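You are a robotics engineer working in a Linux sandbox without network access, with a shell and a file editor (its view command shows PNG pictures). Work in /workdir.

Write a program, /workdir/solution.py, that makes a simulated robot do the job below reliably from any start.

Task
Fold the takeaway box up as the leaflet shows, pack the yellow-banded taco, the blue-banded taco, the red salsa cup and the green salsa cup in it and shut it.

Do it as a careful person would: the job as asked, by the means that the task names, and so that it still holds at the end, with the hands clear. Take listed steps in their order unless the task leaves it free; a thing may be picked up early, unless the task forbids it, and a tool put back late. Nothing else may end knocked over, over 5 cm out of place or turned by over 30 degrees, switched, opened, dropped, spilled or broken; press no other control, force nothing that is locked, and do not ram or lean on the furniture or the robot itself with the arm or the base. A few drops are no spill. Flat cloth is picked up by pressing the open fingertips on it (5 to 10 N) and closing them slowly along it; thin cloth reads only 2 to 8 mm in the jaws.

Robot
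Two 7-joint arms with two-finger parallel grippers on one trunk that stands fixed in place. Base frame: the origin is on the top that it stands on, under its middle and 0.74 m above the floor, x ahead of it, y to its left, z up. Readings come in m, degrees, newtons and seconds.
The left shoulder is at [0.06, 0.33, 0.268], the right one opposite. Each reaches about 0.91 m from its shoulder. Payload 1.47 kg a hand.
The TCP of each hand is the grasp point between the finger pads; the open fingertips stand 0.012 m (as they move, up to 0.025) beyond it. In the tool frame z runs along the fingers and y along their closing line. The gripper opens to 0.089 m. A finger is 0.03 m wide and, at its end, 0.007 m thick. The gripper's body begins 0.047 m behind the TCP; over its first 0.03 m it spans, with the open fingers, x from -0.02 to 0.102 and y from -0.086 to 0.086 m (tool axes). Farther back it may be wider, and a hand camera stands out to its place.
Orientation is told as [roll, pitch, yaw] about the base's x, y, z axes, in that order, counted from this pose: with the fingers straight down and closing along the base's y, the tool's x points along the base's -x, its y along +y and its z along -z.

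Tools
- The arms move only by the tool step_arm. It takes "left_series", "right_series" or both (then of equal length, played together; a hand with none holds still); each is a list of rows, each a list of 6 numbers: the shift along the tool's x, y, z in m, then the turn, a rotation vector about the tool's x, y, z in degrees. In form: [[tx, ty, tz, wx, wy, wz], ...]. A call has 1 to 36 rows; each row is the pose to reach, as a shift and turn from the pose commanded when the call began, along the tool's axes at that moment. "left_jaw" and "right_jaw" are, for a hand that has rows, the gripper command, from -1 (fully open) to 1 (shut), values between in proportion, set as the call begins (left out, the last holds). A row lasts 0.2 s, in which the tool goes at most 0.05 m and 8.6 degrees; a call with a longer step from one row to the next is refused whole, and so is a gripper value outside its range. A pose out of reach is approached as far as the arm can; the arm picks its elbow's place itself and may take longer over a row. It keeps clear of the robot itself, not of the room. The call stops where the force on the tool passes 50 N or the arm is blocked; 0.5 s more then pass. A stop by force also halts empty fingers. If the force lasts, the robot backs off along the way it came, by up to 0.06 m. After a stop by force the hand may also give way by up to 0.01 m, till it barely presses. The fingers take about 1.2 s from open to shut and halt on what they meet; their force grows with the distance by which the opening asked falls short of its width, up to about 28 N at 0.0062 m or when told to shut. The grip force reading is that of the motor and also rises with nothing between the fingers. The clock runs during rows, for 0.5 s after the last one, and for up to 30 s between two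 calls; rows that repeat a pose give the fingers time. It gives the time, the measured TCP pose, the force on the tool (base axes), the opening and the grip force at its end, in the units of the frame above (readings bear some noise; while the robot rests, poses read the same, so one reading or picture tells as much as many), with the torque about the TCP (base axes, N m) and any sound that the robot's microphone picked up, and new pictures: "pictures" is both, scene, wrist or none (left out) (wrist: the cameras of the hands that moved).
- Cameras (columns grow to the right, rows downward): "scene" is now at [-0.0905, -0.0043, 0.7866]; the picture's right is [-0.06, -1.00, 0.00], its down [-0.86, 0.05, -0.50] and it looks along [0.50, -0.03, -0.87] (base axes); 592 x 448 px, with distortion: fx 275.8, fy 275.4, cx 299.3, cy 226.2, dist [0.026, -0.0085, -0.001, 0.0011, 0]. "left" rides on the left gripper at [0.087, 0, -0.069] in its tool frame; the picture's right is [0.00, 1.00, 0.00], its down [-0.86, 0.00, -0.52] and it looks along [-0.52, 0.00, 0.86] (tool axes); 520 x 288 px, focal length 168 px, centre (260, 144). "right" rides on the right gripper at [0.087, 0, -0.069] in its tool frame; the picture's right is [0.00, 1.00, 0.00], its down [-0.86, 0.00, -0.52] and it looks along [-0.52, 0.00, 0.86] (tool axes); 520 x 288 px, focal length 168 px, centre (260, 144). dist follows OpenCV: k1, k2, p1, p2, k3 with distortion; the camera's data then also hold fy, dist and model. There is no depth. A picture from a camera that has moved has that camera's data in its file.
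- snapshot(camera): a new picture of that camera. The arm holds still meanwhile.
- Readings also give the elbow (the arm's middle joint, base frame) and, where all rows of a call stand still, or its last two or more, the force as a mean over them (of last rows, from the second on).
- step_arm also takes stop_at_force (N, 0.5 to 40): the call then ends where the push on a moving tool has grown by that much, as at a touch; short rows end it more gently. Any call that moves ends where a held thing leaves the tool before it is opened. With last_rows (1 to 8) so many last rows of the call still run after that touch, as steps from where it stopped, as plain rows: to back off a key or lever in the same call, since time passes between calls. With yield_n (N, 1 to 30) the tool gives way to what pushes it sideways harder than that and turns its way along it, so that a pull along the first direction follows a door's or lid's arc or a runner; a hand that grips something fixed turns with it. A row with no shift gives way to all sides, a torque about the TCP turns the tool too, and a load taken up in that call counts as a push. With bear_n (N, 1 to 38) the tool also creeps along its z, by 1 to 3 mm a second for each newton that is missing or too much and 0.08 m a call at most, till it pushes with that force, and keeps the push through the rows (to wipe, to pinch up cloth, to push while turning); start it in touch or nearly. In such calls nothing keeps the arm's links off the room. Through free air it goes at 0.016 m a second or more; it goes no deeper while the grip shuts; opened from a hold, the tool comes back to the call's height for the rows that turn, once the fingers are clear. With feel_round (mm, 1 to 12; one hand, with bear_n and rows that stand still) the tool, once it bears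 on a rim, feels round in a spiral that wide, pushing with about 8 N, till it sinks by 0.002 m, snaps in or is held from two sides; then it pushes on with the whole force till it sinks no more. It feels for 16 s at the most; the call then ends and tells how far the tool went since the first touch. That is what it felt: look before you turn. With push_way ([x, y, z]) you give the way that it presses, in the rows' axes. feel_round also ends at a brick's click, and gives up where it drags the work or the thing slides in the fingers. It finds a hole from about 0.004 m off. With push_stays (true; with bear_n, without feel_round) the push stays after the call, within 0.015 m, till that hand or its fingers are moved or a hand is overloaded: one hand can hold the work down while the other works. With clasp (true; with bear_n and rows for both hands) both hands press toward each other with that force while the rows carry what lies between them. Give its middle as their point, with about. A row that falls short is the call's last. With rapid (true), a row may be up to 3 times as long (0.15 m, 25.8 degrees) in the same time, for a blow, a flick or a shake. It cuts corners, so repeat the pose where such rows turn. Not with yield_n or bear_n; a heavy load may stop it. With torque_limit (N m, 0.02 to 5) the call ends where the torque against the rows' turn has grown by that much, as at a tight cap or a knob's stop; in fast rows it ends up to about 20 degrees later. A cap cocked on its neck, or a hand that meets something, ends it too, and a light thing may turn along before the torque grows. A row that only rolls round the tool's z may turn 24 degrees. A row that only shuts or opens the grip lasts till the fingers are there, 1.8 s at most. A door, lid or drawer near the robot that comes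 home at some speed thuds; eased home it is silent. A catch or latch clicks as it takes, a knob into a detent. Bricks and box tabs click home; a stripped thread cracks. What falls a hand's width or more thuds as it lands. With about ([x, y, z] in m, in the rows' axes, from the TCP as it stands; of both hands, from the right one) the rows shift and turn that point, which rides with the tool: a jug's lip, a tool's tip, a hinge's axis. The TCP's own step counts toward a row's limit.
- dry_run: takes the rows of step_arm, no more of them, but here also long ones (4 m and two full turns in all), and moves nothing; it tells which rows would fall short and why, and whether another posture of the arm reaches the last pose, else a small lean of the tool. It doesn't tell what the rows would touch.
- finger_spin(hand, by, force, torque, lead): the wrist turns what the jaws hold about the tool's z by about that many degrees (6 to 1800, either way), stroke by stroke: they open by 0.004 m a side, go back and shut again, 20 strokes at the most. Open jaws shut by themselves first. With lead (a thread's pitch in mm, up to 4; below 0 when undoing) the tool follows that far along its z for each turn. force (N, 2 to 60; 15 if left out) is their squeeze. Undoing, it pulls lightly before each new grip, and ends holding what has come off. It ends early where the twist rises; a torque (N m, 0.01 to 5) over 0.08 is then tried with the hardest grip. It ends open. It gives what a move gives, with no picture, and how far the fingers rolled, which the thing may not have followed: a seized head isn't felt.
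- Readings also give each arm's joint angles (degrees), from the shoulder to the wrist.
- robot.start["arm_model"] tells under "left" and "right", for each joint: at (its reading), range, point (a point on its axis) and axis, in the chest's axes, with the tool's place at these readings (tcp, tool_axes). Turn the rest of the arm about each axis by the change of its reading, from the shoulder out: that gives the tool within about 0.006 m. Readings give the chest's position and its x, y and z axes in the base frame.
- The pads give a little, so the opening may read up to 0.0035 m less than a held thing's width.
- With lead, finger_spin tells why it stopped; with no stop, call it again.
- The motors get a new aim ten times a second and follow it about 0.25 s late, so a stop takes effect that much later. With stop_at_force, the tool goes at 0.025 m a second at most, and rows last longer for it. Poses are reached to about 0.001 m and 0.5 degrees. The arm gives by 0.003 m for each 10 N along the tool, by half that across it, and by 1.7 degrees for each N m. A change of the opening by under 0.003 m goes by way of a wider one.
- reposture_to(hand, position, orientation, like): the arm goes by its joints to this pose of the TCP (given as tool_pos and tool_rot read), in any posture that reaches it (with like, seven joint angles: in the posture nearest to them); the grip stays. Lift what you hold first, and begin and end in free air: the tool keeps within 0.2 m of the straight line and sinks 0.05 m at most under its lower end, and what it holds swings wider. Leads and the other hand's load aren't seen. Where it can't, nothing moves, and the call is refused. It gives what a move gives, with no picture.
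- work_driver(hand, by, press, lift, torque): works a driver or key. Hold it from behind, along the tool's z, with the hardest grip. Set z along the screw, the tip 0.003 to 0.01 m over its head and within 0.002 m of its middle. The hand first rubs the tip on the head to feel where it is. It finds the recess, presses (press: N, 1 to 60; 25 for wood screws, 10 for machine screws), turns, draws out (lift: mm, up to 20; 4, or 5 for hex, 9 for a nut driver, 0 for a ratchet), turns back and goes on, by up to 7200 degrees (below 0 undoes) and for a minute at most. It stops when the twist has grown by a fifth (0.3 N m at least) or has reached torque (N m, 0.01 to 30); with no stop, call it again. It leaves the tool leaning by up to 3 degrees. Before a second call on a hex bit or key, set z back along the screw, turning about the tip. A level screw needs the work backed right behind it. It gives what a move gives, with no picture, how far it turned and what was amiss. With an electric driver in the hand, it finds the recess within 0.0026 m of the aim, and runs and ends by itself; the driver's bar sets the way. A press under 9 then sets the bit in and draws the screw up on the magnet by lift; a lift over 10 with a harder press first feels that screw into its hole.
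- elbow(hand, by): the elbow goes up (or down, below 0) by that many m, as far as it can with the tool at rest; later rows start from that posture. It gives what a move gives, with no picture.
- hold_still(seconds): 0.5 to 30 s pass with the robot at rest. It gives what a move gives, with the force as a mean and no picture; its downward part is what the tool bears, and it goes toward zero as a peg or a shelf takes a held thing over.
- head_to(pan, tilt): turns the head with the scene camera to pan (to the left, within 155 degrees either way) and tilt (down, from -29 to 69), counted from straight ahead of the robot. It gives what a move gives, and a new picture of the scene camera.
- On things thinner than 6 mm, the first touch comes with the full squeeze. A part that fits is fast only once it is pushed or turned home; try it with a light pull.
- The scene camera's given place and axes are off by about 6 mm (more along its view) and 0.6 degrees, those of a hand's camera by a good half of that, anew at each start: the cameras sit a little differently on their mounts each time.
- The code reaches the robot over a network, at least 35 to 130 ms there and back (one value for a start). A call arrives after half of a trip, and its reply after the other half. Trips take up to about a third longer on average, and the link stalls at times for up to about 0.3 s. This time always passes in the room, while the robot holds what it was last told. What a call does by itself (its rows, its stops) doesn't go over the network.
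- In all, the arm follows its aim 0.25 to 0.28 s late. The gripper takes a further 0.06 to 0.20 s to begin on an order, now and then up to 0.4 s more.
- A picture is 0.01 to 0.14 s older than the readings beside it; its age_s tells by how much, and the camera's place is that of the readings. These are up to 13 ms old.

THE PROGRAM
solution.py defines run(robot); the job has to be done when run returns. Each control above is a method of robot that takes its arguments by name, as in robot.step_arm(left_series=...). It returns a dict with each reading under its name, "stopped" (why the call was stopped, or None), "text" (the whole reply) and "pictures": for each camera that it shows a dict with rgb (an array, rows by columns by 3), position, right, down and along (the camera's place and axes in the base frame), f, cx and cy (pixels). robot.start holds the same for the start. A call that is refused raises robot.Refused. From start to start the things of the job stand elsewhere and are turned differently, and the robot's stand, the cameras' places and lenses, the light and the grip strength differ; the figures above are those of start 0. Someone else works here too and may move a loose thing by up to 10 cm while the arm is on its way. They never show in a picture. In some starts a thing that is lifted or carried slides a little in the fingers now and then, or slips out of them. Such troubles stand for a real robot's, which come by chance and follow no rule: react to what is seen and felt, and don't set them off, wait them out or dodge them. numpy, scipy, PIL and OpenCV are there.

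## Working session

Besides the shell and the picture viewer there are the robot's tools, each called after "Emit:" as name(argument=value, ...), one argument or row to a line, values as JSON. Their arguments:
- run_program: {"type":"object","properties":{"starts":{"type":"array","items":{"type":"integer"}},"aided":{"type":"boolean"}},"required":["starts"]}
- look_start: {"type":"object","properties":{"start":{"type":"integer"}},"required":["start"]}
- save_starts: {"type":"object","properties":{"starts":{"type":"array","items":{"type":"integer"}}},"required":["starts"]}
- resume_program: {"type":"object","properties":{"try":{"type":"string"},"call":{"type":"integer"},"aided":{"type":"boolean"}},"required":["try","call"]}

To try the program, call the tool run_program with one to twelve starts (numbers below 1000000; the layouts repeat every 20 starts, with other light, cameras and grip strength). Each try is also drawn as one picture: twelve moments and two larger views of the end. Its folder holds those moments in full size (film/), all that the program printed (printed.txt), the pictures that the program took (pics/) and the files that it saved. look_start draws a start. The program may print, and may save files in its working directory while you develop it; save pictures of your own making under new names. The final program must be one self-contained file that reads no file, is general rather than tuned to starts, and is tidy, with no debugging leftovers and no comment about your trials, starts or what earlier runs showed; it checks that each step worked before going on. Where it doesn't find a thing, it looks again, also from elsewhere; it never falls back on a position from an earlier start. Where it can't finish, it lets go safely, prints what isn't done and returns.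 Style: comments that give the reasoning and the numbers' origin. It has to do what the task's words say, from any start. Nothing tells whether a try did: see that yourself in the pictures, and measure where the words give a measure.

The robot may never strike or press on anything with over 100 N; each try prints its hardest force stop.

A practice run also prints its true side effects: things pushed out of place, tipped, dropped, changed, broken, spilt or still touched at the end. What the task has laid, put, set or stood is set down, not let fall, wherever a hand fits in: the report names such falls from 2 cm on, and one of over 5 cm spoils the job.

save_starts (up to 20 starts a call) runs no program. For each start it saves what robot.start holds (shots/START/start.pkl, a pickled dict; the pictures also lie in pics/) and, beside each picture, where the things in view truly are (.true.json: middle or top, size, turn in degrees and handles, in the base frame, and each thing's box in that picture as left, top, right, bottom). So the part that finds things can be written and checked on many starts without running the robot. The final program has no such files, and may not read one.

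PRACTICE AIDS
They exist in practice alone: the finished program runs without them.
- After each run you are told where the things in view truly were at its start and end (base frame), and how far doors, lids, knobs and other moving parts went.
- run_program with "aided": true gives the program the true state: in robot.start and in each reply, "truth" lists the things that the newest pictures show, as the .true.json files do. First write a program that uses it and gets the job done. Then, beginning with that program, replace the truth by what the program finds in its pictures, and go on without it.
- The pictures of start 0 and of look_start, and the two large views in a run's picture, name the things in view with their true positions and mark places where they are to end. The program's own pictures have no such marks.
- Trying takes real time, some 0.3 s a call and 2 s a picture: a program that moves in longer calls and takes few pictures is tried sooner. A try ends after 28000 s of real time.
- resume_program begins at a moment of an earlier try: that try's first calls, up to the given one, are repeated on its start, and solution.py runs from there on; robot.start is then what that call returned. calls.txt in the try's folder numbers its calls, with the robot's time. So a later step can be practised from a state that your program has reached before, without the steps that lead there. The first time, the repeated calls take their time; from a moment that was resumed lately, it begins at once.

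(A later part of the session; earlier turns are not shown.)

```bash
cd /workdir; cat src/70_food.py src/80_lid.py src/90_main.py
```

```text
# ---------------------------------------------------------------------------- packing the food
#
# A grasp is (toward, tilt, roll, shift): the heading on which the hand has its camera, the
# wrist's lean that way, its lean to the left of that, and how far toward the camera from the
# food's middle the fingers are. The food goes into the box with the camera to the front.

TILTS = (12, 20, 28, 0, -12, -25, -38, -50)
LOW = 0.02  # food is carried no higher than need be, so that a slip does it no harm


def fits_box(grasp):
    """A tilt of 12 degrees or more keeps the hand off the upright lid."""
    return grasp[1] >= 12 and grasp[3] == 0


def food_width(name):
    return TACO_SIZE[1] if name in TACOS else CUP_WIDTH


def grasp_pose(hand, name, foot, toward, tilt, roll, shift):
    """The pose that holds a food which stands at foot: a taco by its sides, a cup by its rim.

    For a taco the lowest corner of the 30 mm wide fingers stays 3.5 mm above the table.
    """
    low = 0.0035 + 0.015 * heading(abs(tilt))[1] + 0.02 * heading(abs(roll))[1]
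    tip_z, held_z = (low, TACO_SIZE[2] / 2) if name in TACOS else (0.016, 0.028)
    lean = tilt * heading(toward) + roll * heading(toward + 90)
    tip = foot + np.r_[(tip_z - held_z) * np.tan(np.radians(lean)) + shift * heading(toward), tip_z]
    easiest = hand.bearing(foot) + 180 * hand.side
    return tip_pose(tip, easiest + wrapped(toward + 180 - easiest), lean, food_width(name))


def foot_of(job, place):
    return np.r_[place[:2], 2 * HALF_THICK * inside(job.card, place)]


def go_over(hand, name):
    """Go over a food with the most upright grasp that has room and is within reach.

    Close to the arm's own base there may be none that fits the box; then any other has to do.
    """
    job, opening = hand.job, food_width(name) + 0.024
    place = job.food[name]
    if name in TACOS:
        ways = ((place[2], place[2] + 180), TILTS, (0, -8, 8, -15, 15), (0, -0.028, 0.028))
    else:
        ways = (range(0, 360, 15), TILTS, (0,), (0,))
    grasps = np.array(list(itertools.product(*ways)), float)
    poses = np.array([grasp_pose(hand, name, foot_of(job, place), *grasp) for grasp in grasps])
    room = Room(hand, opening, skip=name)
    gaps = np.minimum(room.gaps(poses, table=False), room.gaps(raised(poses, 0.09)))
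    costs = (np.abs(grasps) @ [0, 1, 3, 500] + 2000 * np.maximum(0.03 - gaps, 0)
             + 0.05 * np.abs(poses[:, 3] - 180 * hand.side)
             + [0 if fits_box(grasp) else 60 for grasp in grasps])
    for _ in range(12):
        best = costs.argmin()
        path = route(Room(hand, opening), hand.aim, raised(poses[best], 0.09))
        if hand.reaches(path + [poses[best]]):
            hand.go(path, opening, rest=2)
            return grasps[best]
        # Grasps within some 15 degrees of this one are likely to fail too.
        costs += 60 * np.exp(-(((poses - poses[best])[:, 3:] / [25, 15, 15]) ** 2).sum(1))
    raise Upset(f'the {name} is out of reach')


def close_in(hand, name):
    """Bring the open fingers round a food. Returns the grasp.

    It is looked at from 90 mm up and again with the fingertips just above it; if it is not
    where it was, the approach begins anew.
    """
    job = hand.job
    for _ in range(3):
        grasp = go_over(hand, name)
        for height in (0.035, 0.0):
            was = job.food.pop(name)
            place = job.sight(hand, name, was)
            if place is None:
                raise Upset(f'the {name} is gone')
            job.food[name] = place
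            twist = wrapped(place[2] - grasp[0], 180) if name in TACOS else 0
            if np.linalg.norm((place - was)[:2]) > 0.015 or abs(twist) > 15:
                break
            grasp[0] += twist
            pose = grasp_pose(hand, name, foot_of(job, place), *grasp)
            if not height:
                miss = hand.miss(hand.aim)
                hand.go(raised(pose + miss, 0.035))
                hand.feel_to(pose + miss, 6)
                return grasp
            hand.go(raised(pose, height), pace=0.02, rest=2)
    raise Upset(f'the {name} does not stay in one place')


def pick_up(hand, name, grasp):
    """Grip just hard enough, and lift. Returns balls that enclose the load, in tool axes.

    An opening 3 mm short of a taco's width gives about 7 N, which its brittle shell bears; a
    roll makes it wider between the fingers. A cup gets 5 mm and 13 N. The fingers cannot make
    small changes in place, so they open before each new try.
    """
    pose, width = hand.aim, food_width(name)
    least, ask = (4, width - 0.0031) if name in TACOS else (9, width - 0.0052)
    for tighter in (0, 0.0012, 0.0024):
        hand.jaws(ask + 0.0013 * abs(grasp[2]) / 15 - tighter)
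        if hand.grip > least:
            hand.laden = True
            hand.go([raised(pose, 0.006), raised(pose, 0.012), raised(pose, LOW)], rest=2)
            if hand.grip > least - 1:
                balls = np.array(food_balls(name, hand.job.food.pop(name)))
                return np.c_[(balls[:, :3] - pose[:3]) @ tool_axes(pose), balls[:, 3]]
            hand.go(pose, pace=0.006, rest=1)
            hand.laden = False
        hand.jaws(width + 0.009, 2)
    raise Upset(f'the {name} is not between the fingers')


def set_down(hand, name, pose):
    """Lower a food till it stands, and let go of it. A touch much too early is something else."""
    if hand.grip < 2:
        raise Upset(f'the {name} has slipped out')
    hand.feel_to(raised(pose + hand.miss(hand.aim), 0.016), 5, rest=0)
    hand.go(raised(hand.aim, -0.016), touch=4, rest=1)
    hand.laden = False
    hand.jaws(food_width(name) + 0.007, 3)
    hand.go(raised(hand.aim, 0.09), pace=0.03)
    hand.take_aim()


def put_aside(hand, name, grasp, load):
    """Set a food down at the nearest spot where it can be taken with a grasp that fits the box."""
    places = grid((0.24, 0.26 * hand.side, grasp[0]), (0.04, 0.12, 90), (0.02, 0.02, 15))
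    poses, uprights, turned_round = (
        np.array([grasp_pose(hand, name, p * [1, 1, 0], p[2] + turn, *rest) for p in places])
        for turn, rest in ((0, grasp[1:]), (0, (12, 0, 0)), (180, (12, 0, 0))))
    gaps = partial(Room(hand, food_width(name) + 0.024).gaps, table=False)
    room = np.minimum(Room(hand, hand.width, load).gaps(poses, table=False),
                      np.maximum(gaps(uprights), gaps(turned_round)))
    best = np.argmin(2000 * np.maximum(0.04 - room, 0)
                     + np.linalg.norm((poses - hand.aim)[:, :4] * [100, 100, 0, 0.1], axis=1))
    hand.travel(raised(poses[best], LOW), load=load, pace=0.03, rest=2)
    set_down(hand, name, poses[best])
    hand.job.food[name] = places[best]


def put_in(hand, name, grasp, load):
    """Carry a food to the box's side, and from there over the 62 mm wall to its spot."""
    job = hand.job

    def at(x, y, z):
        return grasp_pose(hand, name, job.card.to_base([x, y, z]), job.card['turn'], *grasp[1:])

    for _ in range(3):
        porch = np.array([at(-0.02, 0.16 * hand.side, z) for z in (LOW, 0.045, 0.076)])
        free = np.minimum(Room(hand, hand.width, load).gaps(porch), 0.008)
        hand.travel(porch[free.argmax()], load=load, pace=0.03, rest=2)
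        if not box_moved(hand):
            hand.go([porch[-1], porch[-1], at(*SPOTS[name], 0.076)], pace=0.03, rest=2)
            set_down(hand, name, at(*SPOTS[name], 2 * HALF_THICK))
            hand.jaws(OPEN)
            job.note_place(name, job.sight(hand, name, job.card.to_base([*SPOTS[name], 0])))
            return
    raise Upset('the box does not stay in one place')


def pack(job, name):
    """Fetch a food, put it on its spot in the box and see that it is there."""
    if not job.packed:
        # All of the floor has to be on the table, as far as the robot's own body allows.
        bring_to(job, min(job.card['x'], max(job.edge - 0.065, 0.315)))
    if name not in job.food:
        look_for(job, name)
    if name in job.packed:
        return
    hand = job.left if job.food[name][1] > job.card['y'] else job.right
    stand_aside(hand.other)
    for _ in range(2):
        grasp = close_in(hand, name)
        taken_at = hand.aim
        load = pick_up(hand, name, grasp)
        try:
            (put_in if fits_box(grasp) else put_aside)(hand, name, grasp, load)
        except Upset:
            if hand.laden and hand.grip > 2:
                hand.travel(raised(taken_at, LOW), load=load, pace=0.03, rest=2)
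                set_down(hand, name, taken_at)
            elif hand.laden:
                hand.laden = False
                hand.go(raised(hand.aim, 0.06))  # what has slipped out may lie right beside it
            raise
        if fits_box(grasp):
            break
    review(hand)


def push_tacos(job):
    """Slide both tacos 35 mm toward the right wall, which makes room for the cups.

    They end 8 mm from that wall, so that the lid's wing still fits in.
    """
    hand, name = job.right, TACOS[1]

    def at(y, z):
        return job.pose([SPOTS[name][0], y, z], -180, 12)

    stand_aside(hand.other)
    hand.travel(at(0.053, 0.10), 0, rest=2)
    confirm(hand)
    hand.feel_to(at(0.053, 0.012), 6)
    hand.go(at(0.0135, 0.012), pace=0.008, rest=1)
    hand.go([at(0.02, 0.012), at(0.02, 0.11)], pace=0.03)
    hand.jaws(OPEN)
    place = job.sight(hand, name)
    if place is not None:
        job.packed[name] = job.card.to_box(np.r_[place[:2], 0])[:2]
    review(hand)
# ---------------------------------------------------------------------------- shutting the lid


def flap_pose(hand, away=0.0):
    """Fingers 16 mm from the crease of the lid's flap.

    They lie in its plane and come in aslant from their own side, which keeps the wrist in range.
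    """
    job, s = hand.job, hand.side
    rotation, shift = job.card.frames()['tuck']
    cos, sin = heading(35)
    along, across = np.array([cos, -s * sin, 0]), np.array([sin, s * cos, 0])
    axes = rotation @ np.c_[across, np.cross(along, across), along]
    tip = rotation @ [-0.2615, 0.015 * s, 0] + shift
    return pose_of(tip - axes[:, 2] * (finger_length(0) + away), axes, 270 * s + job.card['turn'])


def take_flap(hand):
    hand.travel(flap_pose(hand, 0.07), AJAR, rest=2)
    confirm(hand)
    pinch(hand, flap_pose(hand))


def leave_flap(hand):
    hand.jaws(AJAR, 3)
    hand.go(flap_pose(hand, 0.07))


def fold_wing(job, hand):
    """Hold the lid by its flap and sweep a wing round to 168 degrees; it springs back to 95."""
    s = hand.side
    job.card = job.card.but({'lid': 0, 'tuck': 0})  # these creases have not been bent yet

    def at(angle, along=0.038):
        rotation, shift = job.card.frames()['lid']
        out, inward = on_panel(angle, along) - [0, HALF_THICK]
        point = job.card.to_box(rotation @ [-0.2025, (0.0865 + out) * s, inward] + shift)
        # The finger's corner does the pushing: first its front face, past 90 degrees its back.
        point += [np.interp(angle, [75, 105], [-0.008, 0.008]), 0.015 * s, 0]
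        return job.pose(point, 270 * s, np.interp(angle, [0, 60, 120, 160], [-3, 0, 24, 32]),
                        s * np.interp(angle, [0, 90, 160], [8, 16, 10]))

    take_flap(hand.other)
    hand.travel(raised(at(-30, 0.045), 0.07), 0)
    hand.go([at(-30, 0.04)] + [at(a, np.interp(a, [0, 40], [0.033, 0.038]))
                               for a in np.linspace(-12, 168, 23)], rest=2)
    job.wait(10)
    hand.go([at(a) for a in np.linspace(168, 70, 8)] + [at(62, 0.06), raised(at(62, 0.07), 0.03)])
    job.expect({f'{hand.name} wing': 95})
    leave_flap(hand.other)
    review(hand)


def crease_lid(job):
    """Bend the flap to 102 degrees and the lid to 45; they spring back to about half of that.

    A new crease is several times as stiff as one that has been bent, too stiff for the mere
    fingertip that is to bring the lid down.
    """
    hand = job.left

    def swing(angles, press):
        """The fingers press along the lid, by so many m, to keep the box from sliding."""
        start, path = job.card, []
        for share in np.linspace(0, 1, 13)[1:]:
            job.card = start.but({k: start[k] + share * (a - start[k]) for k, a in angles.items()})
            toward_hinge = job.card.frames()['lid'][0][:, 0]
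            path.append(flap_pose(hand) + np.r_[press * toward_hinge, 0, 0, 0])
        hand.go(path, rest=2)

    stand_aside(hand.other)
    take_flap(hand)
    swing({'lid': 0, 'tuck': 102}, 0.003)
    job.wait(6)
    # The back wall has 6 degrees of play, which is taken up first.
    swing({'back': 91, 'lid': 6, 'tuck': 90}, 0.003)
    swing({'lid': 45, 'tuck': 52}, 0.003)
    job.wait(3)
    swing({'lid': 22}, 0)
    leave_flap(hand)
    job.expect({'lid': 22, 'tuck': 52})
    review(hand)


def shut(job):
    """Bring the lid down by its flap, and steer the flap in behind the front wall.

    The hand is half open. Its front finger draws the flap down and in; its back finger comes
    to lie on the lid and presses it home. The other hand is a stop behind the box. slope is
    the lid's angle to the table, bend the flap's angle to the lid.
    """
    hand, stop, opening = job.left, job.right, 0.062
    first_slope, first_bend = 180 - job.card['back'] - job.card['lid'], job.card['tuck']
    wall, miss = heading(89), np.zeros(6)  # the back wall is pulled against its ears

    def on_flap(slope, bend, along=0.035):
        """X and Z of a point on the flap's outside."""
        return ([-WALL_X, HALF_THICK] + 0.0585 * wall + 0.123 * heading(slope)
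                + along * heading(slope - bend) + HALF_THICK * heading(slope - bend + 90))

    def finger(point, lean, lean_y=0):
        return job.pose([point[0], 0.012, point[1]], 270, lean, lean_y, opening,
                        (0, opening / 2, 0))

    def at(slope, bend):
        lean = np.interp(slope, [18, 22, 27, 32, 38, 45, 55, 70, 95],
                         [16, 12, 8, 4.5, 2, 0, 0, -6, -10])
        return finger(on_flap(slope, bend, np.interp(slope, [55, 80], [0.035, 0.03])), lean,
                      np.interp(slope, [25, 50], [3, 8]))

    def steer(path, **options):
        """The flap has some 8 mm of play, so the arm's miss is made up after each move."""
        hand.go([pose + miss for pose in path], rest=2, **options)
        miss[:2] += hand.miss(path[-1])[:2]
        if np.linalg.norm(hand.force) > 22:  # shutting takes 15 N at the most
            raise Upset('the lid jams')

    def behind(x, z, y=0.012):
        return job.pose([x, -y, z], 0, -13, -8, 0.05, FAR_SIDE)

    stand_aside(stop)
    hand.travel(raised(at(first_slope, first_bend - 5), 0.04), opening, rest=2)
    confirm(hand)
    steer([at(first_slope, first_bend - 5)], pace=0.01)
    # The flap's crease gives as the lid's does.
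    for slope, bend in np.linspace([first_slope, first_bend], [55, 74], 4)[1:]:
        steer([at(slope, bend)], pace=0.01)
    job.expect({'back': 91, 'lid': 34, 'tuck': 75})
    stop.travel(behind(-0.08, 0.035, 0.02), 0.05)
    stop.go(behind(-0.066, 0.028), rest=1)
    stop.go(stop.aim + stop.miss(stop.aim) * [1, 1, 0, 0, 0, 0], rest=1)
    # The pull on the flap slides the box back against the stop.
    job.card = job.card.but({'x': job.card['x'] - 0.0025})
    # Bent to 115 degrees, the flap has its edge 10 mm inside the front wall as it comes down.
    for path in ([at(50, 86), at(45, 97)], [at(38, 108)], [at(32, 114)]):
        steer(path, pace=0.012)
    for slope, bend in ((27, 116), (22, 115), (18, 111)):
        steer([at(slope, bend)], pace=0.006)
    x, z = on_flap(18, 106)
    steer([finger((x + 0.001, z + 0.002), 9), finger((x + 0.006, z + 0.002), 3)], spin=2.5)
    steer([finger((x + 0.014, z + 0.001), 0), finger((x + 0.02, 0.061), 0)], pace=0.003)
    steer([finger((x + 0.02, 0.056), 0)], pace=0.002)
    job.wait(15)
    hand.go([finger((x + 0.02, z + 0.02), 0), finger((x + 0.03, z + 0.08), 10, 10)], pace=0.01)
    stop.go([behind(-0.08, 0.035), behind(-0.08, 0.09, 0.03)])
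    job.expect({'lid': 90, 'tuck': 90})
    review(hand)


def push_back(job):
    """Slide the box back till its front wall is 15 mm short of the table's edge."""
    hand, way = job.left, job.card['x'] + WALL_X + 0.015 - job.edge

    def at(x, z):
        return job.pose([WALL_X + x, 0, z], 180, 15, offset=FAR_SIDE)

    stand_aside(hand.other)
    hand.travel(at(0.03, 0.06), 0, rest=2)
    confirm(hand)
    hand.feel_to([at(0.02, 0.03), at(-way, 0.03)])
    hand.go([at(0.02 - way, 0.03), at(0.03 - way, 0.09)], pace=0.02)
    job.expect({'x': job.card['x'] - way})
    review(hand)
# ---------------------------------------------------------------------------- the job

EAR_IN = 65  # from this angle on, the rising side wall pushes an ear the rest of the way


def steps(job):
    """The work in its order: what each step is, how to tell that it is done, and how to do it."""
    def bent(angle, *folds):
        return lambda: min(job.card[fold] for fold in folds) > angle

    yield 'find the blank', lambda: job.edge is not None, partial(survey, job)
    yield 'raise the front wall', bent(72, 'front'), partial(fold_front, job)
    yield 'crease the back wall', bent(14, 'back'), partial(crease_back, job)
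    for hand in (job.right, job.left):
        yield (f'crease the {hand.name} rim', bent(35, f'{hand.name} rim'),
               partial(crease_rim, job, hand))
    yield 'raise the back wall', bent(76, 'back'), partial(fold_back, job)
    for hand in (job.left, job.right):
        yield (f'fold the {hand.name} ears in',
               bent(EAR_IN, f'{hand.name} front ear', f'{hand.name} back ear'),
               partial(fold_ears, job, hand))
    yield 'lock one side wall', lambda: len(job.locked) > 0, partial(fold_side, job)
    yield 'lock the other side wall', lambda: len(job.locked) > 1, partial(fold_side, job)
    for name in TACOS + CUPS:
        if name == CUPS[0]:
            yield ('make room for the cups', lambda: job.packed[TACOS[1]][1] < -0.008,
                   partial(push_tacos, job))
        yield f'pack the {name}', lambda name=name: name in job.packed, partial(pack, job, name)
    for hand in (job.left, job.right):
        yield (f'fold the {hand.name} wing in', bent(87, f'{hand.name} wing'),
               partial(fold_wing, job, hand))
    yield ('crease the flap and the lid', lambda: job.card['tuck'] > 40 and job.card['lid'] > 12,
           partial(crease_lid, job))
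    yield 'shut the lid', lambda: job.card['back'] + job.card['lid'] > 174, partial(shut, job)
    yield ("bring the box back from the table's edge", lambda: job.card['x'] + WALL_X < job.edge,
           partial(push_back, job))


def back_out(job):
    """Let go and draw back along the fingers. The hand that holds the box down goes last."""
    for hand in sorted(job.hands.values(), key=lambda hand: hand.force[2]):
        if hand.laden and hand.grip > 2:
            hand.go(hand.pose * [1, 1, 0, 1, 1, 1], touch=4)
        hand.laden = False
        if hand.width > 0.0012 and hand.grip > 2:
            hand.jaws(min(hand.width + 0.02, OPEN))
        pose = hand.pose
        if Room(hand, hand.width).gaps(pose[None])[0] < 0.02:
            hand.go([pose, pose - np.r_[0.07 * tool_axes(pose)[:, 2], 0, 0, 0]], pace=0.015)


def see_to(job, what, done, step):
    """Do a step till it is seen to be done; after an upset, draw back and look first."""
    upset = False
    for tries_left in range(4, -1, -1):
        try:
            if upset:
                back_out(job)
                job.worked = list(FOLDS)
                if job.edge is not None:
                    review(job.left)
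                upset = False
            if done():
                return
            if tries_left:
                step()
        except (Upset, job.robot.Refused) as reason:
            print(f'While trying to {what}: {reason}.')
            upset = True
    raise GiveUp(f'four tries to {what} have failed')


def run(robot):
    job = Job(robot)
    to_do = list(steps(job))
    try:
        while to_do:
            see_to(job, *to_do[0])
            del to_do[0]
        print('The box is folded, packed and shut.')
    except GiveUp as reason:
        with contextlib.suppress(Upset, robot.Refused):
            back_out(job)
        print(f'Stopped, as {reason}. Not done: {"; ".join(what for what, _, _ in to_do)}.')
```

```bash
cd /workdir; cat dev/hook.py; cat dev/build.py; cat dev/lg.py; cat dev/lib.py; ls runs | tail -30; ls dev
```

```text
# ======================================================================= development hooks
import pickle, sys, time, glob, copy, builtins
STOP_AFTER = None
_log = open('log.txt', 'w'); _looks = open('looks.pkl', 'wb'); _states = open('state.pkl', 'wb')
def log(*a):
    builtins.print(*[str(np.round(x, 4).tolist()).replace(' ', '') if isinstance(x, np.ndarray) else (round(x, 4) if isinstance(x, float) else x) for x in a], file=_log, flush=True)
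def print(*a):
    builtins.print(*a); log('PRINT', *a)
TN = {'front wall': 'front', 'back wall': 'back', 'lid': 'lid', 'tuck flap': 'tuck'}
for _t, _h in (('right', 'left'), ('left', 'right')):
    TN.update({f'{_t} {k}': f'{_h} {v}' for k, v in {'front ear': 'front ear', 'back ear': 'back ear', 'outer wall': 'outer', 'wall top': 'rim', 'inner wall': 'inner', 'lid wing': 'wing'}.items()})
def short(k): return ''.join(w[0] for w in k.split()).upper() if ' ' in k else k
def true_card(T):
    c = {}
    if 'takeaway box' in T:
        t = T['takeaway box']; c['x'], c['y'] = t['centre'][:2]; c['turn'] = t['yaw'] - 90
    pv = [np.array(T[n]['pivot']) for n in ('right outer wall', 'left outer wall') if n in T]
    if len(pv) == 2:
        d = pv[0] - pv[1]; c['turn'] = math.degrees(math.atan2(-d[0], d[1]))
        if 'x' not in c: c['x'], c['y'] = (pv[0] + pv[1])[:2] / 2
    for n, t in T.items():
        if n in TN: c[TN[n]] = t['now']
    return c
class Spy:
    def __init__(s, robot):
        s.r = robot; s.start = robot.start; s.Refused = robot.Refused; s.T = {}; s.n = 0
    def __getattr__(s, name):
        f = getattr(s.r, name)
        def call(**kw):
            r = f(**kw); s.n += 1
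            if name not in ('snapshot', 'dry_run'): s.T = {}
            for t in r.get('truth') or []: s.T[t['name'].replace('takeaway box ', '')] = t
            extra = [l for l in r.get('text', '').split('\n') if l and not l.startswith(('t:', 'left_', 'right_', 'chest', 'head', 'left joints', 'right joints', 'stops so far'))]
            if name in ('step_arm', 'reposture_to', 'hold_still') and extra or name == 'dry_run' and 'fall short' in r['text']: log('   !!', name, str(extra)[:230])
            return r
        return call
def where():
    f = sys._getframe(2); pre = ''
    while f.f_code.co_name in ('go', '_go', 'travel', 'feel_to', 'jaws', 'steer', 'swing', '<lambda>', 'look', '_look', 'sight', 'confirm'):
        pre = pre or {'travel': 'T', 'feel_to': 'F', 'jaws': 'J'}.get(f.f_code.co_name, ''); f = f.f_back
    return f'{f.f_code.co_name}:{f.f_lineno - f.f_code.co_firstlineno}{pre}'
def state(h):
    p = h.pose; tip = h.job.card.to_box(p[:3] + tool_axes(p)[:, 2] * finger_length(h.width))
    return f"{h.name[0].upper()}{np.round(tip * 1000).astype(int).tolist()} e{np.round(h.job.card.axes.T @ (p - h.aim)[:3] * 1000).astype(int).tolist()} F{np.round(h.force).astype(int).tolist()} w{h.width * 1000:.1f} g{h.grip:.0f}".replace(', ', ',')
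def patch():
    global review, see_to, box_moved, route, survey
    go0, look0, review0, see0, moved0, route0, sight0, survey0 = Hand.go, Job.look, review, see_to, box_moved, route, Job.sight, survey
    def _go(s, *a, **kw):
        w = where()
        try: return go0(s, *a, **kw)
        finally:
            log(f'  {w} t{s.job.reply["t"]:.0f}', state(s), state(s.other) if np.linalg.norm(s.other.force) > 3 else '')
            if any(k in w for k in globals().get('WATCH', ())):
                s.job.look(); log('      joints', *[np.round(q.reading('joint angles')).astype(int) for q in s.job.hands.values()]); c = true_card(s.job.robot.T); log('      truth', {short(k): round(v) for k, v in c.items() if k in FOLDS and abs(v) > 1}, trace(s.job))
    def _look(s, *c):
        v = look0(s, *c)
        pickle.dump(dict(kind=where(), t=s.reply['t'], card=dict(s.card), edge=s.edge, food=dict(s.food), packed=dict(s.packed), tabs=dict(s.tabs), worked=list(s.worked), truth=list(s.robot.T.values()), cams={k: (c.error.copy(), c.cast.copy()) for k, c in s.cameras.items()},
                         pics={n: {k: x for k, x in w.picture.items() if k != 'rgb'} for n, w in zip(c or s.cameras, v)}), _looks); _looks.flush()
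        return v
    def compare(job, tag):
        c = true_card(job.robot.T); k = job.card
        e = [round(float(k[q] - c[q]) * f, 1) for q, f in (('x', 1000), ('y', 1000), ('turn', 1)) if q in c]
        log(tag, f't{job.reply["t"]} at[{k["x"]:.3f},{k["y"]:.3f},{k["turn"]:.0f}] err{e} fit{getattr(job, "agreed", 0):.2f}'.replace(', ', ','), *[f'{short(q)}={k[q]:.0f}' + (f'/{c[q]:.0f}' if q in c and abs(c[q] - k[q]) > 3.5 else '') for q in FOLDS if abs(k[q]) > 5 or abs(c.get(q, 0)) > 5])
    def food(job):
        o = []
        for n in TACOS + CUPS:
            t = job.robot.T.get(n); p = job.food.get(n)
            if n in job.packed and t: o.append(f'{n[:3]}IN{np.round(job.card.to_box(np.array(t["centre"])) * 1000).astype(int).tolist()}y{wrapped(t["yaw"] - job.card["turn"], 180):.0f}t{t["tilt"]}')
            elif t and p is not None: o.append(f'{n[:3]}{np.round((p[:2] - t["centre"][:2]) * 1000).astype(int).tolist()}' + (f'y{wrapped(p[2] - t["yaw"], 180):.0f}' if n in TACOS else '') + (f't{t["tilt"]}' if t['tilt'] else ''))
            elif n not in job.packed: o.append(f'{n[:3]}{"?" if p is None else "+"}')
        return ' '.join(o).replace(', ', ',')
    refit0 = Job.refit
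    def _refit(s, views):
        c, a = refit0(s, views); s.agreed = a; return c, a
    def _review(h):
        review0(h); compare(h.job, 'REVIEW')
        log('  joints', *[np.round(q.reading('joint angles')).astype(int) for q in h.job.hands.values()])
        if len(h.job.locked) == 2: log('FOOD', food(h.job))
    def _survey(job):
        survey0(job); compare(job, 'SURVEY'); log('FOOD', food(job), 'edge', job.edge)
    def _moved(h):
        r = moved0(h)
        if r: compare(h.job, 'MOVED')
        return r
    def _sight(s, h, n, *a):
        p = sight0(s, h, n, *a); t = s.robot.T.get(n)
        log('SIGHT', n[:3], None if p is None else (np.round(p, 3) if not t else np.round(np.r_[(p[:2] - t['centre'][:2]) * 1000, wrapped(p[2] - t['yaw'], 180) * (n in TACOS)])))
        return p
    def _route(room, a, b, **kw):
        p = route0(room, a, b, **kw); P = [a] + p
        g = min(room.gaps(np.linspace(u, v, 6)).min() for u, v in zip(P, P[1:]))
        if g < min(.008, room.gaps(np.array([a, b])).min() - .003): log('TIGHT', round(g, 3), room.gaps(np.array([a, b])))
        return p
    def _see(job, what, done, step):
        if getattr(job, 'skip_to', what) != what: return
        job.__dict__.pop('skip_to', None)
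        pickle.dump(dict(what=what, t=job.reply['t'], pos=job.left.pose[:3], card=dict(job.card), keep={k: copy.deepcopy(getattr(job, k)) for k in ('tabs', 'edge', 'food', 'packed')}, cams={k: (c.error, c.cast) for k, c in job.cameras.items()}, aims={k: h.aim for k, h in job.hands.items()}), _states); _states.flush()
        log('====', what, f't{job.reply["t"]} cpu{time.process_time():.0f} real{time.time() - T0:.0f}')
        see0(job, what, done, step)
        if what == STOP_AFTER: raise SystemExit
    Hand.go, Job.look, review, see_to, box_moved, route, Job.sight, Job.refit, survey = _go, _look, _review, _see, _moved, _route, _sight, _refit, _survey
    global go_over
    over0 = go_over
    def _over(h, n):
        g = over0(h, n); log('GRASP', n[:3], np.round(h.job.food[n], 3), np.round(g, 3)); return g
    go_over = _over
    init0 = Job.__init__
    def _init(s, robot):
        init0(s, robot)
        if robot.start['t'] > 1:
            best = None
            for f in sorted(glob.glob('/workdir/runs/*/state.pkl')):
                with open(f, 'rb') as fh, contextlib.suppress(EOFError):
                    while True:
                        l = pickle.load(fh); d = abs(l['t'] - robot.start['t']) + 100 * np.linalg.norm(l['pos'] - s.left.pose[:3])
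                        if best is None or d < best[0] - 1e-6: best = (d, l, f)
            d, l, f = best; log('RESTORE', f, d, l['what']); s.skip_to = globals().get('SKIP_TO', l['what']); s.card = s.seen_card = Card(l['card']); s.__dict__.update(l['keep'])
            for k, (e, c) in l['cams'].items(): s.cameras[k].error, s.cameras[k].cast = e, c
            for k, h in s.hands.items(): h.aim = l['aims'][k]
            review(s.left)
    Job.__init__ = _init
def trace(job):
    T = job.robot.T; o = []; F = lambda p: np.round(job.card.to_box(np.array(p)) * 1000).astype(int).tolist()
    if 'takeaway box' in T: o.append(f"box{F(T['takeaway box']['centre'])}")
    if 'tuck flap' in T and T['tuck flap']['now'] > 10:
        t = T['tuck flap']; p = np.array(t['pivot']); d = unit(np.array(t['handles'][0]) - p); o.append(f"crease{F(p)[::2]} edge{F(p + d * .0515)[::2]}")
    return ' '.join(o)
patch(); run0 = run; T0 = time.time()
def run(robot):
    with contextlib.suppress(SystemExit): run0(Spy(robot))
    log('END', f'cpu{time.process_time():.0f} real{time.time() - T0:.0f}')
"""python3 dev/build.py [final | NAME=VALUE ...]"""
import glob,sys
src='\n\n\n'.join(open(f).read().strip('\n') for f in sorted(glob.glob('/workdir/src/*.py')))+'\n'
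for i,l in enumerate(src.split('\n')):
    if len(l)>100: print('long line',i+1,l[:60])
open('/workdir/dev/final.py','w').write(src)
if sys.argv[1:]!=['final']: src+=open('/workdir/dev/hook.py').read()+'\n'.join(sys.argv[1:])+'\n'
compile(src,'solution.py','exec'); open('/workdir/solution.py','w').write(src); print(len(src.split('\n')),'lines')
"""python3 dev/lg.py RUN [from-step [to-step]]: summary, or the whole log of some steps"""
import sys,glob,re
for r in sorted(glob.glob(f'/workdir/runs/{sys.argv[1]}*')):
    print('#####',r.split('/')[-1]); on=False
    T={float(m.group(2)):int(m.group(1)) for m in (re.match(r'\s*(\d+)\D.*?([\d.]+) s',c) for c in open(r+'/calls.txt')) if m}
    for l in open(r+'/log.txt'):
        l=l.rstrip()
        if l.startswith('===='):
            t=float(re.search(r' t([\d.]+)',l).group(1)); l=re.sub(r' cpu.*','',l)+(f' @{T[min(T,key=lambda u:abs(u-t))]}' if T else '')
            if len(sys.argv)>2: on=sys.argv[2] in l or on and len(sys.argv)>3 and sys.argv[3] not in l
        if (on if len(sys.argv)>2 else not l.startswith('  ') or '!!' in l and 'left the tool' not in l): print(l[:200])
import sys,time; sys.path.insert(0,'/workdir/dev')
from data import *
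exec(compile(open('/workdir/dev/final.py').read(),'final','exec'))
073_start19
073_start2
073_start5
073_start6
073_start7
073_start8
073_start9
074_start9
075_start9
076_start7
076_start9
077_start17
077_start7
077_start9
078_start0
078_start3
079_start19
081_start19
082_start1
082_start10
082_start11
082_start12
082_start14
082_start15
082_start16
082_start3
082_start4
082_start5
082_start6
082_start9
build.py
data.py
final.py
hook.py
lg.py
lib.py
mont.py
old
old2
rect.py
sub.py
vt.py
```

```bash
cd /workdir; python3 dev/lg.py 082_start6 'raise the front' | head -60; cat dev/data.py; for s in 1 3 4 5 9 10 11 12 14 15 16; do echo == $s; python3 dev/lg.py 082_start$s 'raise the front' | grep hold_down | head -8; done
```

```text
##### 082_start6
==== raise the front wall t45.4 @19
  fold_front:22T t50 L[175,30,60] e[0,0,0] F[0,0,0] w0.1 g22
  fold_front:23T t61 R[-22,30,54] e[-1,0,0] F[0,0,0] w88.7 g0
  fold_front:23T t61 R[-22,30,54] e[-1,0,0] F[0,0,0] w88.7 g0
  hold_down:8F t64 R[-21,27,12] e[0,-3,0] F[0,0,1] w88.7 g0
   !! step_arm ['stopped in row 6 (right hand): the force on the tool passed its limit at 54 N (the readings are from after the stop); the commanded pose is now the measured one']
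  hold_down:9 t66 R[-21,29,6] e[0,0,0] F[-9,-8,41] w89.5 g2
PRINT While trying to raise the front wall: the right hand was stopped: stopped in row 6 (right hand): the force on the tool passed its limit at 54 N (the readings are from after the stop); the comman
  back_out:10 t68 R[-39,28,76] e[-2,-2,2] F[0,1,0] w88.8 g0
  stand_by:3T t70 L[216,43,169] e[0,-1,0] F[0,1,1] w0.1 g22
  stand_by:6J t74 L[220,46,180] e[0,0,0] F[0,0,0] w88.7 g0
  stand_by:3T t82 R[70,-215,182] e[0,-1,3] F[0,0,0] w88.8 g0
  stand_by:3T t82 R[70,-215,182] e[0,-1,3] F[0,0,0] w88.8 g0
REVIEW t83.1 at[0.182,-0.068,30] err[-0.0,-1.9,-0.0] fit0.96 LBE=-20
  joints [18,-10,10,135,26,64,60] [7,-18,1,141,19,71,44]
  fold_front:22T t88 L[175,30,59] e[0,0,-1] F[-1,0,0] w0.3 g22
  fold_front:23T t98 R[-22,28,53] e[-1,-2,-1] F[0,0,0] w88.8 g0
  fold_front:23T t98 R[-22,28,53] e[-1,-2,-1] F[0,0,0] w88.8 g0
  hold_down:8F t102 R[-22,31,12] e[-2,1,1] F[-1,0,1] w88.8 g0
   !! step_arm ['stopped in row 6 (right hand): the force on the tool passed its limit at 59 N (the readings are from after the stop); the commanded pose is now the measured one']
  hold_down:9 t104 R[-21,31,6] e[0,0,0] F[-15,-10,54] w89.4 g1
PRINT While trying to raise the front wall: the right hand was stopped: stopped in row 6 (right hand): the force on the tool passed its limit at 59 N (the readings are from after the stop); the comman
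  back_out:10 t105 R[-39,30,78] e[-1,-2,4] F[0,0,0] w88.6 g0
  stand_by:3T t108 L[217,42,171] e[1,-2,2] F[0,0,0] w0.3 g22
  stand_by:6J t111 L[221,45,179] e[0,0,0] F[0,0,0] w88.6 g0
  stand_by:3T t120 R[68,-215,182] e[-1,-1,3] F[0,0,0] w88.6 g0
  stand_by:3T t120 R[68,-215,182] e[-1,-1,3] F[0,0,0] w88.6 g0
REVIEW t120.6 at[0.182,-0.067,30] err[0.5,-2.0,-0.1] fit0.96 LBE=-21
  joints [18,-10,10,134,25,64,60] [5,-18,3,141,19,72,44]
  fold_front:22T t125 L[175,27,57] e[0,-3,-3] F[0,0,1] w0.2 g22
  fold_front:23T t135 R[-21,31,55] e[-1,1,2] F[0,0,0] w88.6 g0
  fold_front:23T t135 R[-21,31,55] e[-1,1,2] F[0,0,0] w88.6 g0
  hold_down:8F t138 R[-21,30,12] e[0,0,1] F[1,0,0] w88.6 g0
   !! step_arm ['stopped in row 6 (right hand): the force on the tool passed its limit at 54 N (the readings are from after the stop); the commanded pose is now the measured one']
  hold_down:9 t140 R[-21,31,6] e[0,0,0] F[-11,-6,42] w89.3 g1
PRINT While trying to raise the front wall: the right hand was stopped: stopped in row 6 (right hand): the force on the tool passed its limit at 54 N (the readings are from after the stop); the comman
  back_out:10 t142 R[-37,29,76] e[0,-3,2] F[0,0,0] w88.8 g0
  stand_by:3T t144 L[215,44,170] e[-1,-1,1] F[0,0,0] w0.2 g22
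  stand_by:6J t148 L[220,46,180] e[0,0,0] F[0,0,0] w89.1 g0
  stand_by:3T t157 R[67,-216,182] e[-3,-2,2] F[0,0,0] w88.8 g0
  stand_by:3T t157 R[67,-216,182] e[-3,-2,2] F[0,0,0] w88.8 g0
REVIEW t157.4 at[0.183,-0.066,30] err[0.1,-1.2,0.1] fit0.97 LBE=-20
  joints [17,-10,11,134,26,65,60] [3,-18,5,141,20,72,44]
  fold_front:22T t162 L[178,31,60] e[3,1,0] F[0,0,0] w0.0 g21
  fold_front:23T t174 R[-21,29,53] e[-1,-1,-1] F[0,0,0] w88.8 g0
  fold_front:23T t174 R[-21,29,53] e[-1,-1,-1] F[0,0,0] w88.8 g0
  hold_down:8F t177 R[-20,30,11] e[0,0,-1] F[1,0,2] w88.8 g0
   !! step_arm ['stopped in row 5 (right hand): the force on the tool passed its limit at 59 N (the readings are from after the stop); the commanded pose is now the measured one']
  hold_down:9 t178 R[-21,31,6] e[0,0,0] F[-1,-1,5] w89.5 g1
PRINT While trying to raise the front wall: the right hand was stopped: stopped in row 5 (right hand): the force on the tool passed its limit at 59 N (the readings are from after the stop); the comman
  back_out:10 t180 R[-38,30,77] e[-1,-2,3] F[0,0,1] w88.9 g0
  stand_by:3T t182 L[216,45,167] e[1,1,-1] F[0,1,0] w0.0 g20
  stand_by:6J t186 L[220,46,179] e[0,0,-1] F[0,0,0] w89.0 g0
  stand_by:3T t195 R[66,-217,181] e[-3,-4,1] F[0,0,0] w88.9 g0
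  stand_by:3T t195 R[66,-217,181] e[-3,-4,1] F[0,0,0] w88.9 g0
REVIEW t195.7 at[0.183,-0.066,30] err[0.3,-0.9,0.1] fit0.97 LBE=-21
  joints [16,-10,11,135,26,65,59] [2,-18,6,141,20,72,44]
PRINT Stopped, as four tries to raise the front wall have failed. Not done: raise the front wall; crease the back wall; crease the right rim; crease the left rim; raise the back wall; fold the left ea
END cpu28 real190
import pickle,glob,json,os,numpy as np,cv2
def stream(f):
    out=[]
    with open(f,'rb') as fh:
        while True:
            try: out.append(pickle.load(fh))
            except EOFError: return out
def looks(run,pics=True):
    """looks of a run with their pictures"""
    d=run if '/' in run else f'/workdir/runs/{run}'
    L=stream(d+'/looks.pkl')
    if not pics: return L
    J=[(f,json.load(open(f))) for f in sorted(glob.glob(d+'/pics/*.json')) if 'true' not in f]
    out=[]; used=set()
    for l in L:
        ok=True
        for c,p in l['pics'].items():
            m=[f for f,j in J if c in os.path.basename(f) and f not in used and np.abs(np.array(j['position'])-p['position']).max()<6e-5 and abs(j.get('age_s',0)-p.get('age_s',0))<1e-3]
            if not m: ok=False; break
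            used.add(m[0]); p['file']=m[0].replace('.json','.png')
        if ok: out.append(l)
    return out
def rgb(p):
    return dict(p,rgb=cv2.imread(p['file'])[:,:,::-1].copy())
def sheet(ims,out,cols,scale=1):
    ims=[cv2.resize(i,None,fx=scale,fy=scale,interpolation=cv2.INTER_AREA if scale<1 else cv2.INTER_CUBIC) for i in ims]
    h=max(i.shape[0] for i in ims); w=max(i.shape[1] for i in ims); S=np.zeros((h*((len(ims)+cols-1)//cols),w*cols,3),np.uint8)
    for k,i in enumerate(ims): S[k//cols*h:k//cols*h+i.shape[0],k%cols*w:k%cols*w+i.shape[1]]=i if i.ndim==3 else i[...,None]
    cv2.imwrite(out,S[:,:,::-1])
== 1
  hold_down:8F t66 R[-20,30,11] e[0,0,-1] F[0,0,0] w88.7 g0
  hold_down:9 t68 R[-21,30,6] e[1,2,5] F[-2,-2,13] w89.1 g0
  hold_down:20 t70 R[-21,31,6] e[1,3,9] F[-3,-4,23] w89.1 g1
  hold_down:20 t71 R[-21,31,6] e[1,3,12] F[-3,-6,28] w89.1 g1
  hold_down:20 t72 R[-21,31,6] e[1,3,13] F[-2,-5,30] w89.7 g1
  hold_down:20 t73 R[-21,31,6] e[1,3,14] F[-5,-5,33] w89.7 g1
  hold_down:20 t74 R[-21,31,6] e[1,3,15] F[-5,-5,33] w89.7 g1
  hold_down:20 t76 R[-21,31,6] e[1,3,15] F[-5,-6,36] w89.7 g1
== 3
  hold_down:8F t69 L[-20,-31,11] e[0,-1,-1] F[-1,1,1] w88.8 g0
  hold_down:9 t70 L[-21,-30,6] e[0,-2,5] F[-3,4,23] w89.2 g1
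  hold_down:20 t72 L[-22,-31,6] e[0,-3,7] F[-1,6,32] w89.6 g2
  hold_down:20 t73 L[-22,-31,6] e[0,-3,8] F[-2,6,33] w89.6 g1
  hold_down:20 t74 L[-22,-31,6] e[0,-3,8] F[-4,7,39] w89.6 g2
  hold_down:20 t76 L[-22,-31,6] e[0,-3,8] F[-4,6,35] w89.6 g1
== 4
  hold_down:8F t66 L[-19,-31,10] e[2,-1,-1] F[0,-1,0] w89.3 g0
  hold_down:9 t68 L[-21,-30,6] e[1,-2,6] F[-1,3,16] w89.0 g0
  hold_down:20 t70 L[-21,-30,6] e[1,-2,9] F[-2,6,27] w89.0 g1
  hold_down:20 t71 L[-21,-30,6] e[1,-3,10] F[-2,7,31] w89.0 g2
  hold_down:20 t72 L[-21,-30,6] e[1,-3,11] F[-2,6,34] w89.7 g2
== 5
  hold_down:8F t66 L[-22,-31,12] e[-2,-1,0] F[0,0,-1] w88.8 g0
  hold_down:9 t68 L[-22,-29,6] e[0,-2,5] F[-3,2,16] w89.2 g1
  hold_down:20 t69 L[-22,-30,6] e[0,-2,9] F[-6,4,30] w89.2 g1
  hold_down:20 t70 L[-22,-30,6] e[0,-2,9] F[-7,6,36] w89.2 g2
== 9
  hold_down:8F t64 L[-21,-31,11] e[0,-1,0] F[1,0,0] w89.0 g0
  hold_down:9 t65 L[-22,-30,6] e[1,-1,5] F[-6,3,25] w89.3 g1
  hold_down:20 t66 L[-22,-30,6] e[1,-1,7] F[-5,3,34] w89.3 g1
== 10
  hold_down:8F t67 L[-22,-30,11] e[-2,0,-1] F[0,-1,0] w89.1 g0
  hold_down:9 t69 L[-22,-29,6] e[1,-1,5] F[-6,4,27] w89.3 g1
  hold_down:20 t70 L[-22,-29,6] e[1,-1,7] F[-8,5,34] w89.6 g1
== 11
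  hold_down:8F t65 L[-20,-29,11] e[0,1,0] F[-1,0,1] w88.9 g0
  hold_down:9 t66 L[-20,-29,7] e[1,-2,6] F[1,1,10] w89.0 g0
  hold_down:20 t68 L[-20,-30,6] e[1,-2,10] F[-3,6,22] w89.0 g0
  hold_down:20 t69 L[-20,-30,6] e[1,-2,13] F[-1,7,27] w89.0 g0
  hold_down:20 t70 L[-20,-30,6] e[2,-3,14] F[-3,9,32] w90.0 g1
  hold_down:20 t72 L[-20,-30,6] e[2,-3,14] F[-3,9,34] w90.0 g2
== 12
  hold_down:8F t66 R[-20,30,11] e[1,0,-1] F[-1,-1,0] w88.6 g0
  hold_down:9 t68 R[-21,30,7] e[1,2,6] F[0,-1,9] w89.4 g0
  hold_down:20 t69 R[-20,30,6] e[2,2,10] F[0,-3,20] w89.4 g1
  hold_down:20 t70 R[-20,31,6] e[2,3,13] F[-2,-7,30] w89.4 g1
  hold_down:20 t71 R[-20,31,6] e[2,3,14] F[-3,-6,32] w89.4 g1
  hold_down:20 t73 R[-20,31,6] e[2,3,15] F[-3,-5,32] w89.4 g1
  hold_down:20 t74 R[-20,31,6] e[2,3,15] F[-3,-7,35] w89.4 g2
== 14
  hold_down:8F t66 L[-19,-30,11] e[2,0,0] F[1,0,0] w88.8 g0
  hold_down:9 t68 L[-20,-29,6] e[2,-1,5] F[-3,4,26] w89.1 g1
  hold_down:20 t70 L[-20,-29,6] e[2,-1,7] F[-5,8,39] w89.7 g2
  hold_down:20 t71 L[-20,-30,6] e[2,-1,6] F[-5,8,40] w89.7 g2
  hold_down:20 t72 L[-20,-30,6] e[2,-1,6] F[-4,7,35] w89.7 g1
== 15
  hold_down:8F t63 L[-18,-31,7] e[3,-1,-4] F[0,0,-1] w88.8 g0
  hold_down:9 t65 L[-19,-30,6] e[2,-3,6] F[4,2,14] w88.9 g0
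  hold_down:20 t66 L[-19,-30,6] e[2,-3,9] F[1,4,23] w88.9 g1
  hold_down:20 t67 L[-19,-30,6] e[2,-3,12] F[1,5,27] w88.9 g1
  hold_down:20 t69 L[-19,-31,6] e[2,-3,13] F[1,7,31] w88.9 g1
  hold_down:20 t70 L[-19,-31,6] e[2,-3,14] F[1,7,33] w88.9 g1
  hold_down:20 t71 L[-19,-31,6] e[2,-3,15] F[1,8,35] w89.4 g1
== 16
  hold_down:8F t65 L[-22,-30,10] e[-2,0,-1] F[0,0,1] w88.9 g0
  hold_down:9 t66 L[-22,-30,6] e[0,-2,5] F[-5,5,29] w89.3 g1
  hold_down:20 t68 L[-22,-30,6] e[0,-2,7] F[-5,6,31] w89.3 g1
  hold_down:20 t69 L[-22,-30,6] e[0,-3,7] F[-6,6,37] w89.3 g1
```

```bash
cd /workdir; for r in runs/082_start*; do echo -n "$r: "; grep -E 'hold_down:9' $r/log.txt | sed -E 's/.*e\[[^]]*,(-?[0-9]+)\] F\[([^]]*)\].*w([0-9.]+) g.*/\1:\2/' | tr '\n' ' '; echo; done; python3 dev/lg.py 082_start14 | head -40
```

```text
runs/082_start1: 5:-2,-2,13 5:-2,-2,13 5:-1,0,8 5:0,0,8 6:-1,-1,12 6:-2,0,15 6:-2,1,15 6:-4,-2,14 
runs/082_start10: 5:-6,4,27 5:-2,-3,14 5:-2,0,10 5:-2,-2,10 6:-1,1,11 6:-3,1,14 6:-2,0,14 6:0,-1,10 
runs/082_start11: 6:1,1,10 5:-4,-4,20 5:-2,0,9 5:-2,-1,9 6:-2,-1,14 6:-3,-2,14 6:-2,2,17 6:-3,2,16 6:-3,0,17 
runs/082_start12: 6:0,-1,9 5:-3,-2,14 5:-1,1,7 5:-1,-2,8 6:-2,1,11 6:-3,2,13 6:-3,-1,14 6:-3,-2,15 
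runs/082_start14: 5:-3,4,26 5:-3,-1,14 5:-1,1,9 5:-1,-2,8 6:-2,-1,12 6:-3,1,14 6:-3,1,14 6:-3,-1,13 
runs/082_start15: 6:4,2,14 5:-2,-1,15 5:-1,1,11 5:0,0,7 6:-1,-1,14 6:-2,-1,14 6:-3,-1,14 6:-1,1,14 
runs/082_start16: 5:-5,5,29 5:-3,-3,15 5:-2,0,9 5:-1,-2,8 6:-3,-2,11 6:-2,3,13 6:-5,1,14 6:-2,-1,12 
runs/082_start3: 5:-3,4,23 5:-2,-1,14 5:1,2,9 5:-1,-1,7 6:-3,-1,13 6:-3,1,14 6:-3,1,13 6:-3,0,13 
runs/082_start4: 6:-1,3,16 5:-3,0,15 5:-1,2,10 5:1,-1,8 6:-3,-3,13 6:-4,1,14 6:-2,0,13 6:-2,1,12 
runs/082_start5: 5:-3,2,16 5:-3,-3,18 5:-2,0,10 5:-1,-1,8 6:-1,1,11 6:-3,0,14 6:-1,-1,12 6:-1,-1,12 
runs/082_start6: 0:-9,-8,41 0:-15,-10,54 0:-11,-6,42 0:-1,-1,5 
runs/082_start9: 5:-6,3,25 5:-2,-1,13 5:-1,2,9 5:-1,1,7 6:-5,-1,14 6:-3,1,13 6:-2,1,13 6:-1,3,11 
##### 082_start14
==== find the blank t0.0 @1
SURVEY t46.0 at[0.243,0.103,-13] err[0.4,0.0,-0.5] fit0.00
FOOD yel[-3,-2]y0 blu[-3,-2]y3 red[1,-2] gre[1,-1] edge 0.406
==== raise the front wall t46.0 @18
REVIEW t124.2 at[0.243,0.102,-13] err[0.5,0.0,-0.4] fit0.95 front=92 LFE=-28 RFE=-29
==== crease the back wall t124.2 @50
   !! step_arm ['heard: thud, thud, thud']
REVIEW t151.6 at[0.378,0.010,-0] err[0.0,0.1,-0.2] fit0.97 front=92 LFE=-28 RFE=-28
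REVIEW t215.8 at[0.379,0.010,-0] err[0.6,-0.3,-0.2] fit0.97 front=91 back=33 LFE=-28 RFE=-28
==== crease the right rim t215.8 @93
REVIEW t261.2 at[0.379,0.010,-0] err[0.8,-0.5,-0.0] fit0.95 front=91 back=33 LFE=-29 RR=51 RFE=-28
==== crease the left rim t261.2 @113
REVIEW t307.8 at[0.380,0.010,1] err[0.1,0.1,-0.3] fit0.95 front=91 back=33 LR=53 LFE=-29 RR=51 RFE=-28
==== raise the back wall t307.8 @134
REVIEW t366.5 at[0.380,0.007,0] err[0.0,-0.5,-0.2] fit0.92 front=91 back=88 LR=53 LFE=-29 LBE=-13 RR=51 RFE=-28 RBE=-13
==== fold the left ears in t366.5 @155
REVIEW t433.8 at[0.380,0.007,0] err[0.4,-0.9,0.2] fit0.94 front=79 back=82 LR=53 LFE=91 LBE=89/85 RR=51 RFE=-28 RBE=-13
==== fold the right ears in t433.8 @182
REVIEW t496.7 at[0.381,0.007,0] err[0.7,-0.7,0.2] fit0.94 front=79 back=84 LR=53 LFE=91 LBE=89/85 RR=51 RFE=91 RBE=89/84
==== lock one side wall t496.7 @209
   !! step_arm ['heard: click, click']
REVIEW t584.9 at[0.381,0.005,-0] err[-0.2,-0.6,-0.0] fit0.93 front=92 back=86 LR=53 LFE=91 LBE=89/85 RO=96/90 RR=82/90 RI=90 RFE=84/90 RBE=89
==== lock the other side wall t584.9 @251
   !! step_arm ['heard: click, click']
REVIEW t657.8 at[0.382,0.006,-1] err[0.4,-0.7,-0.2] fit0.94 front=91 back=85 LO=93 LR=88 LI=90 LFE=84/90 LBE=87 RO=90 RR=89 RI=91 RFE=90 RBE=90
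==== pack the yellow-banded taco t657.8 @285
REVIEW t684.7 at[0.342,-0.000,-0] err[0.4,-1.2,-0.4] fit0.93 front=90 back=85 LO=90 LR=89 LI=91 LFE=90 LBE=90 RO=90 RR=89 RI=91 RFE=90 RBE=90
FOOD yel[-2,0]y0 blu[-1,1]y1 red[1,-3] gre[-652,25]t77
GRASP yel [0.274,-0.258,-8.0] [-8.0,12.0,0.0,0.0]
SIGHT yel [-2.0,-1.0,-2.0]
SIGHT yel [-1.0,-0.0,-1.0]
SIGHT yel [-1.0,0.0,-1.0]
REVIEW t722.7 at[0.342,0.000,-0] err[0.5,-0.9,-0.5] fit0.93 front=90 back=85 LO=90 LR=89 LI=91 LFE=90 LBE=90 RO=90 RR=89 RI=91 RFE=90 RBE=90
FOOD yelIN[-1,-40,17]y-1t0 blu[-1,1]y1 red[1,-3] gre[-652,25]t77
==== pack the blue-banded taco t722.7 @325
GRASP blu [0.107,-0.183,-11.0] [-11.0,28.0,8.0,0.0]
SIGHT blu [-1.0,-1.0,1.0]
SIGHT blu [-1.0,-0.0,2.0]
   !! step_arm ["stopped in row 2 (right hand): the force on the tool changed by as much as was asked; the commanded pose now lies on the row's line, as far along as the tool got"]
```

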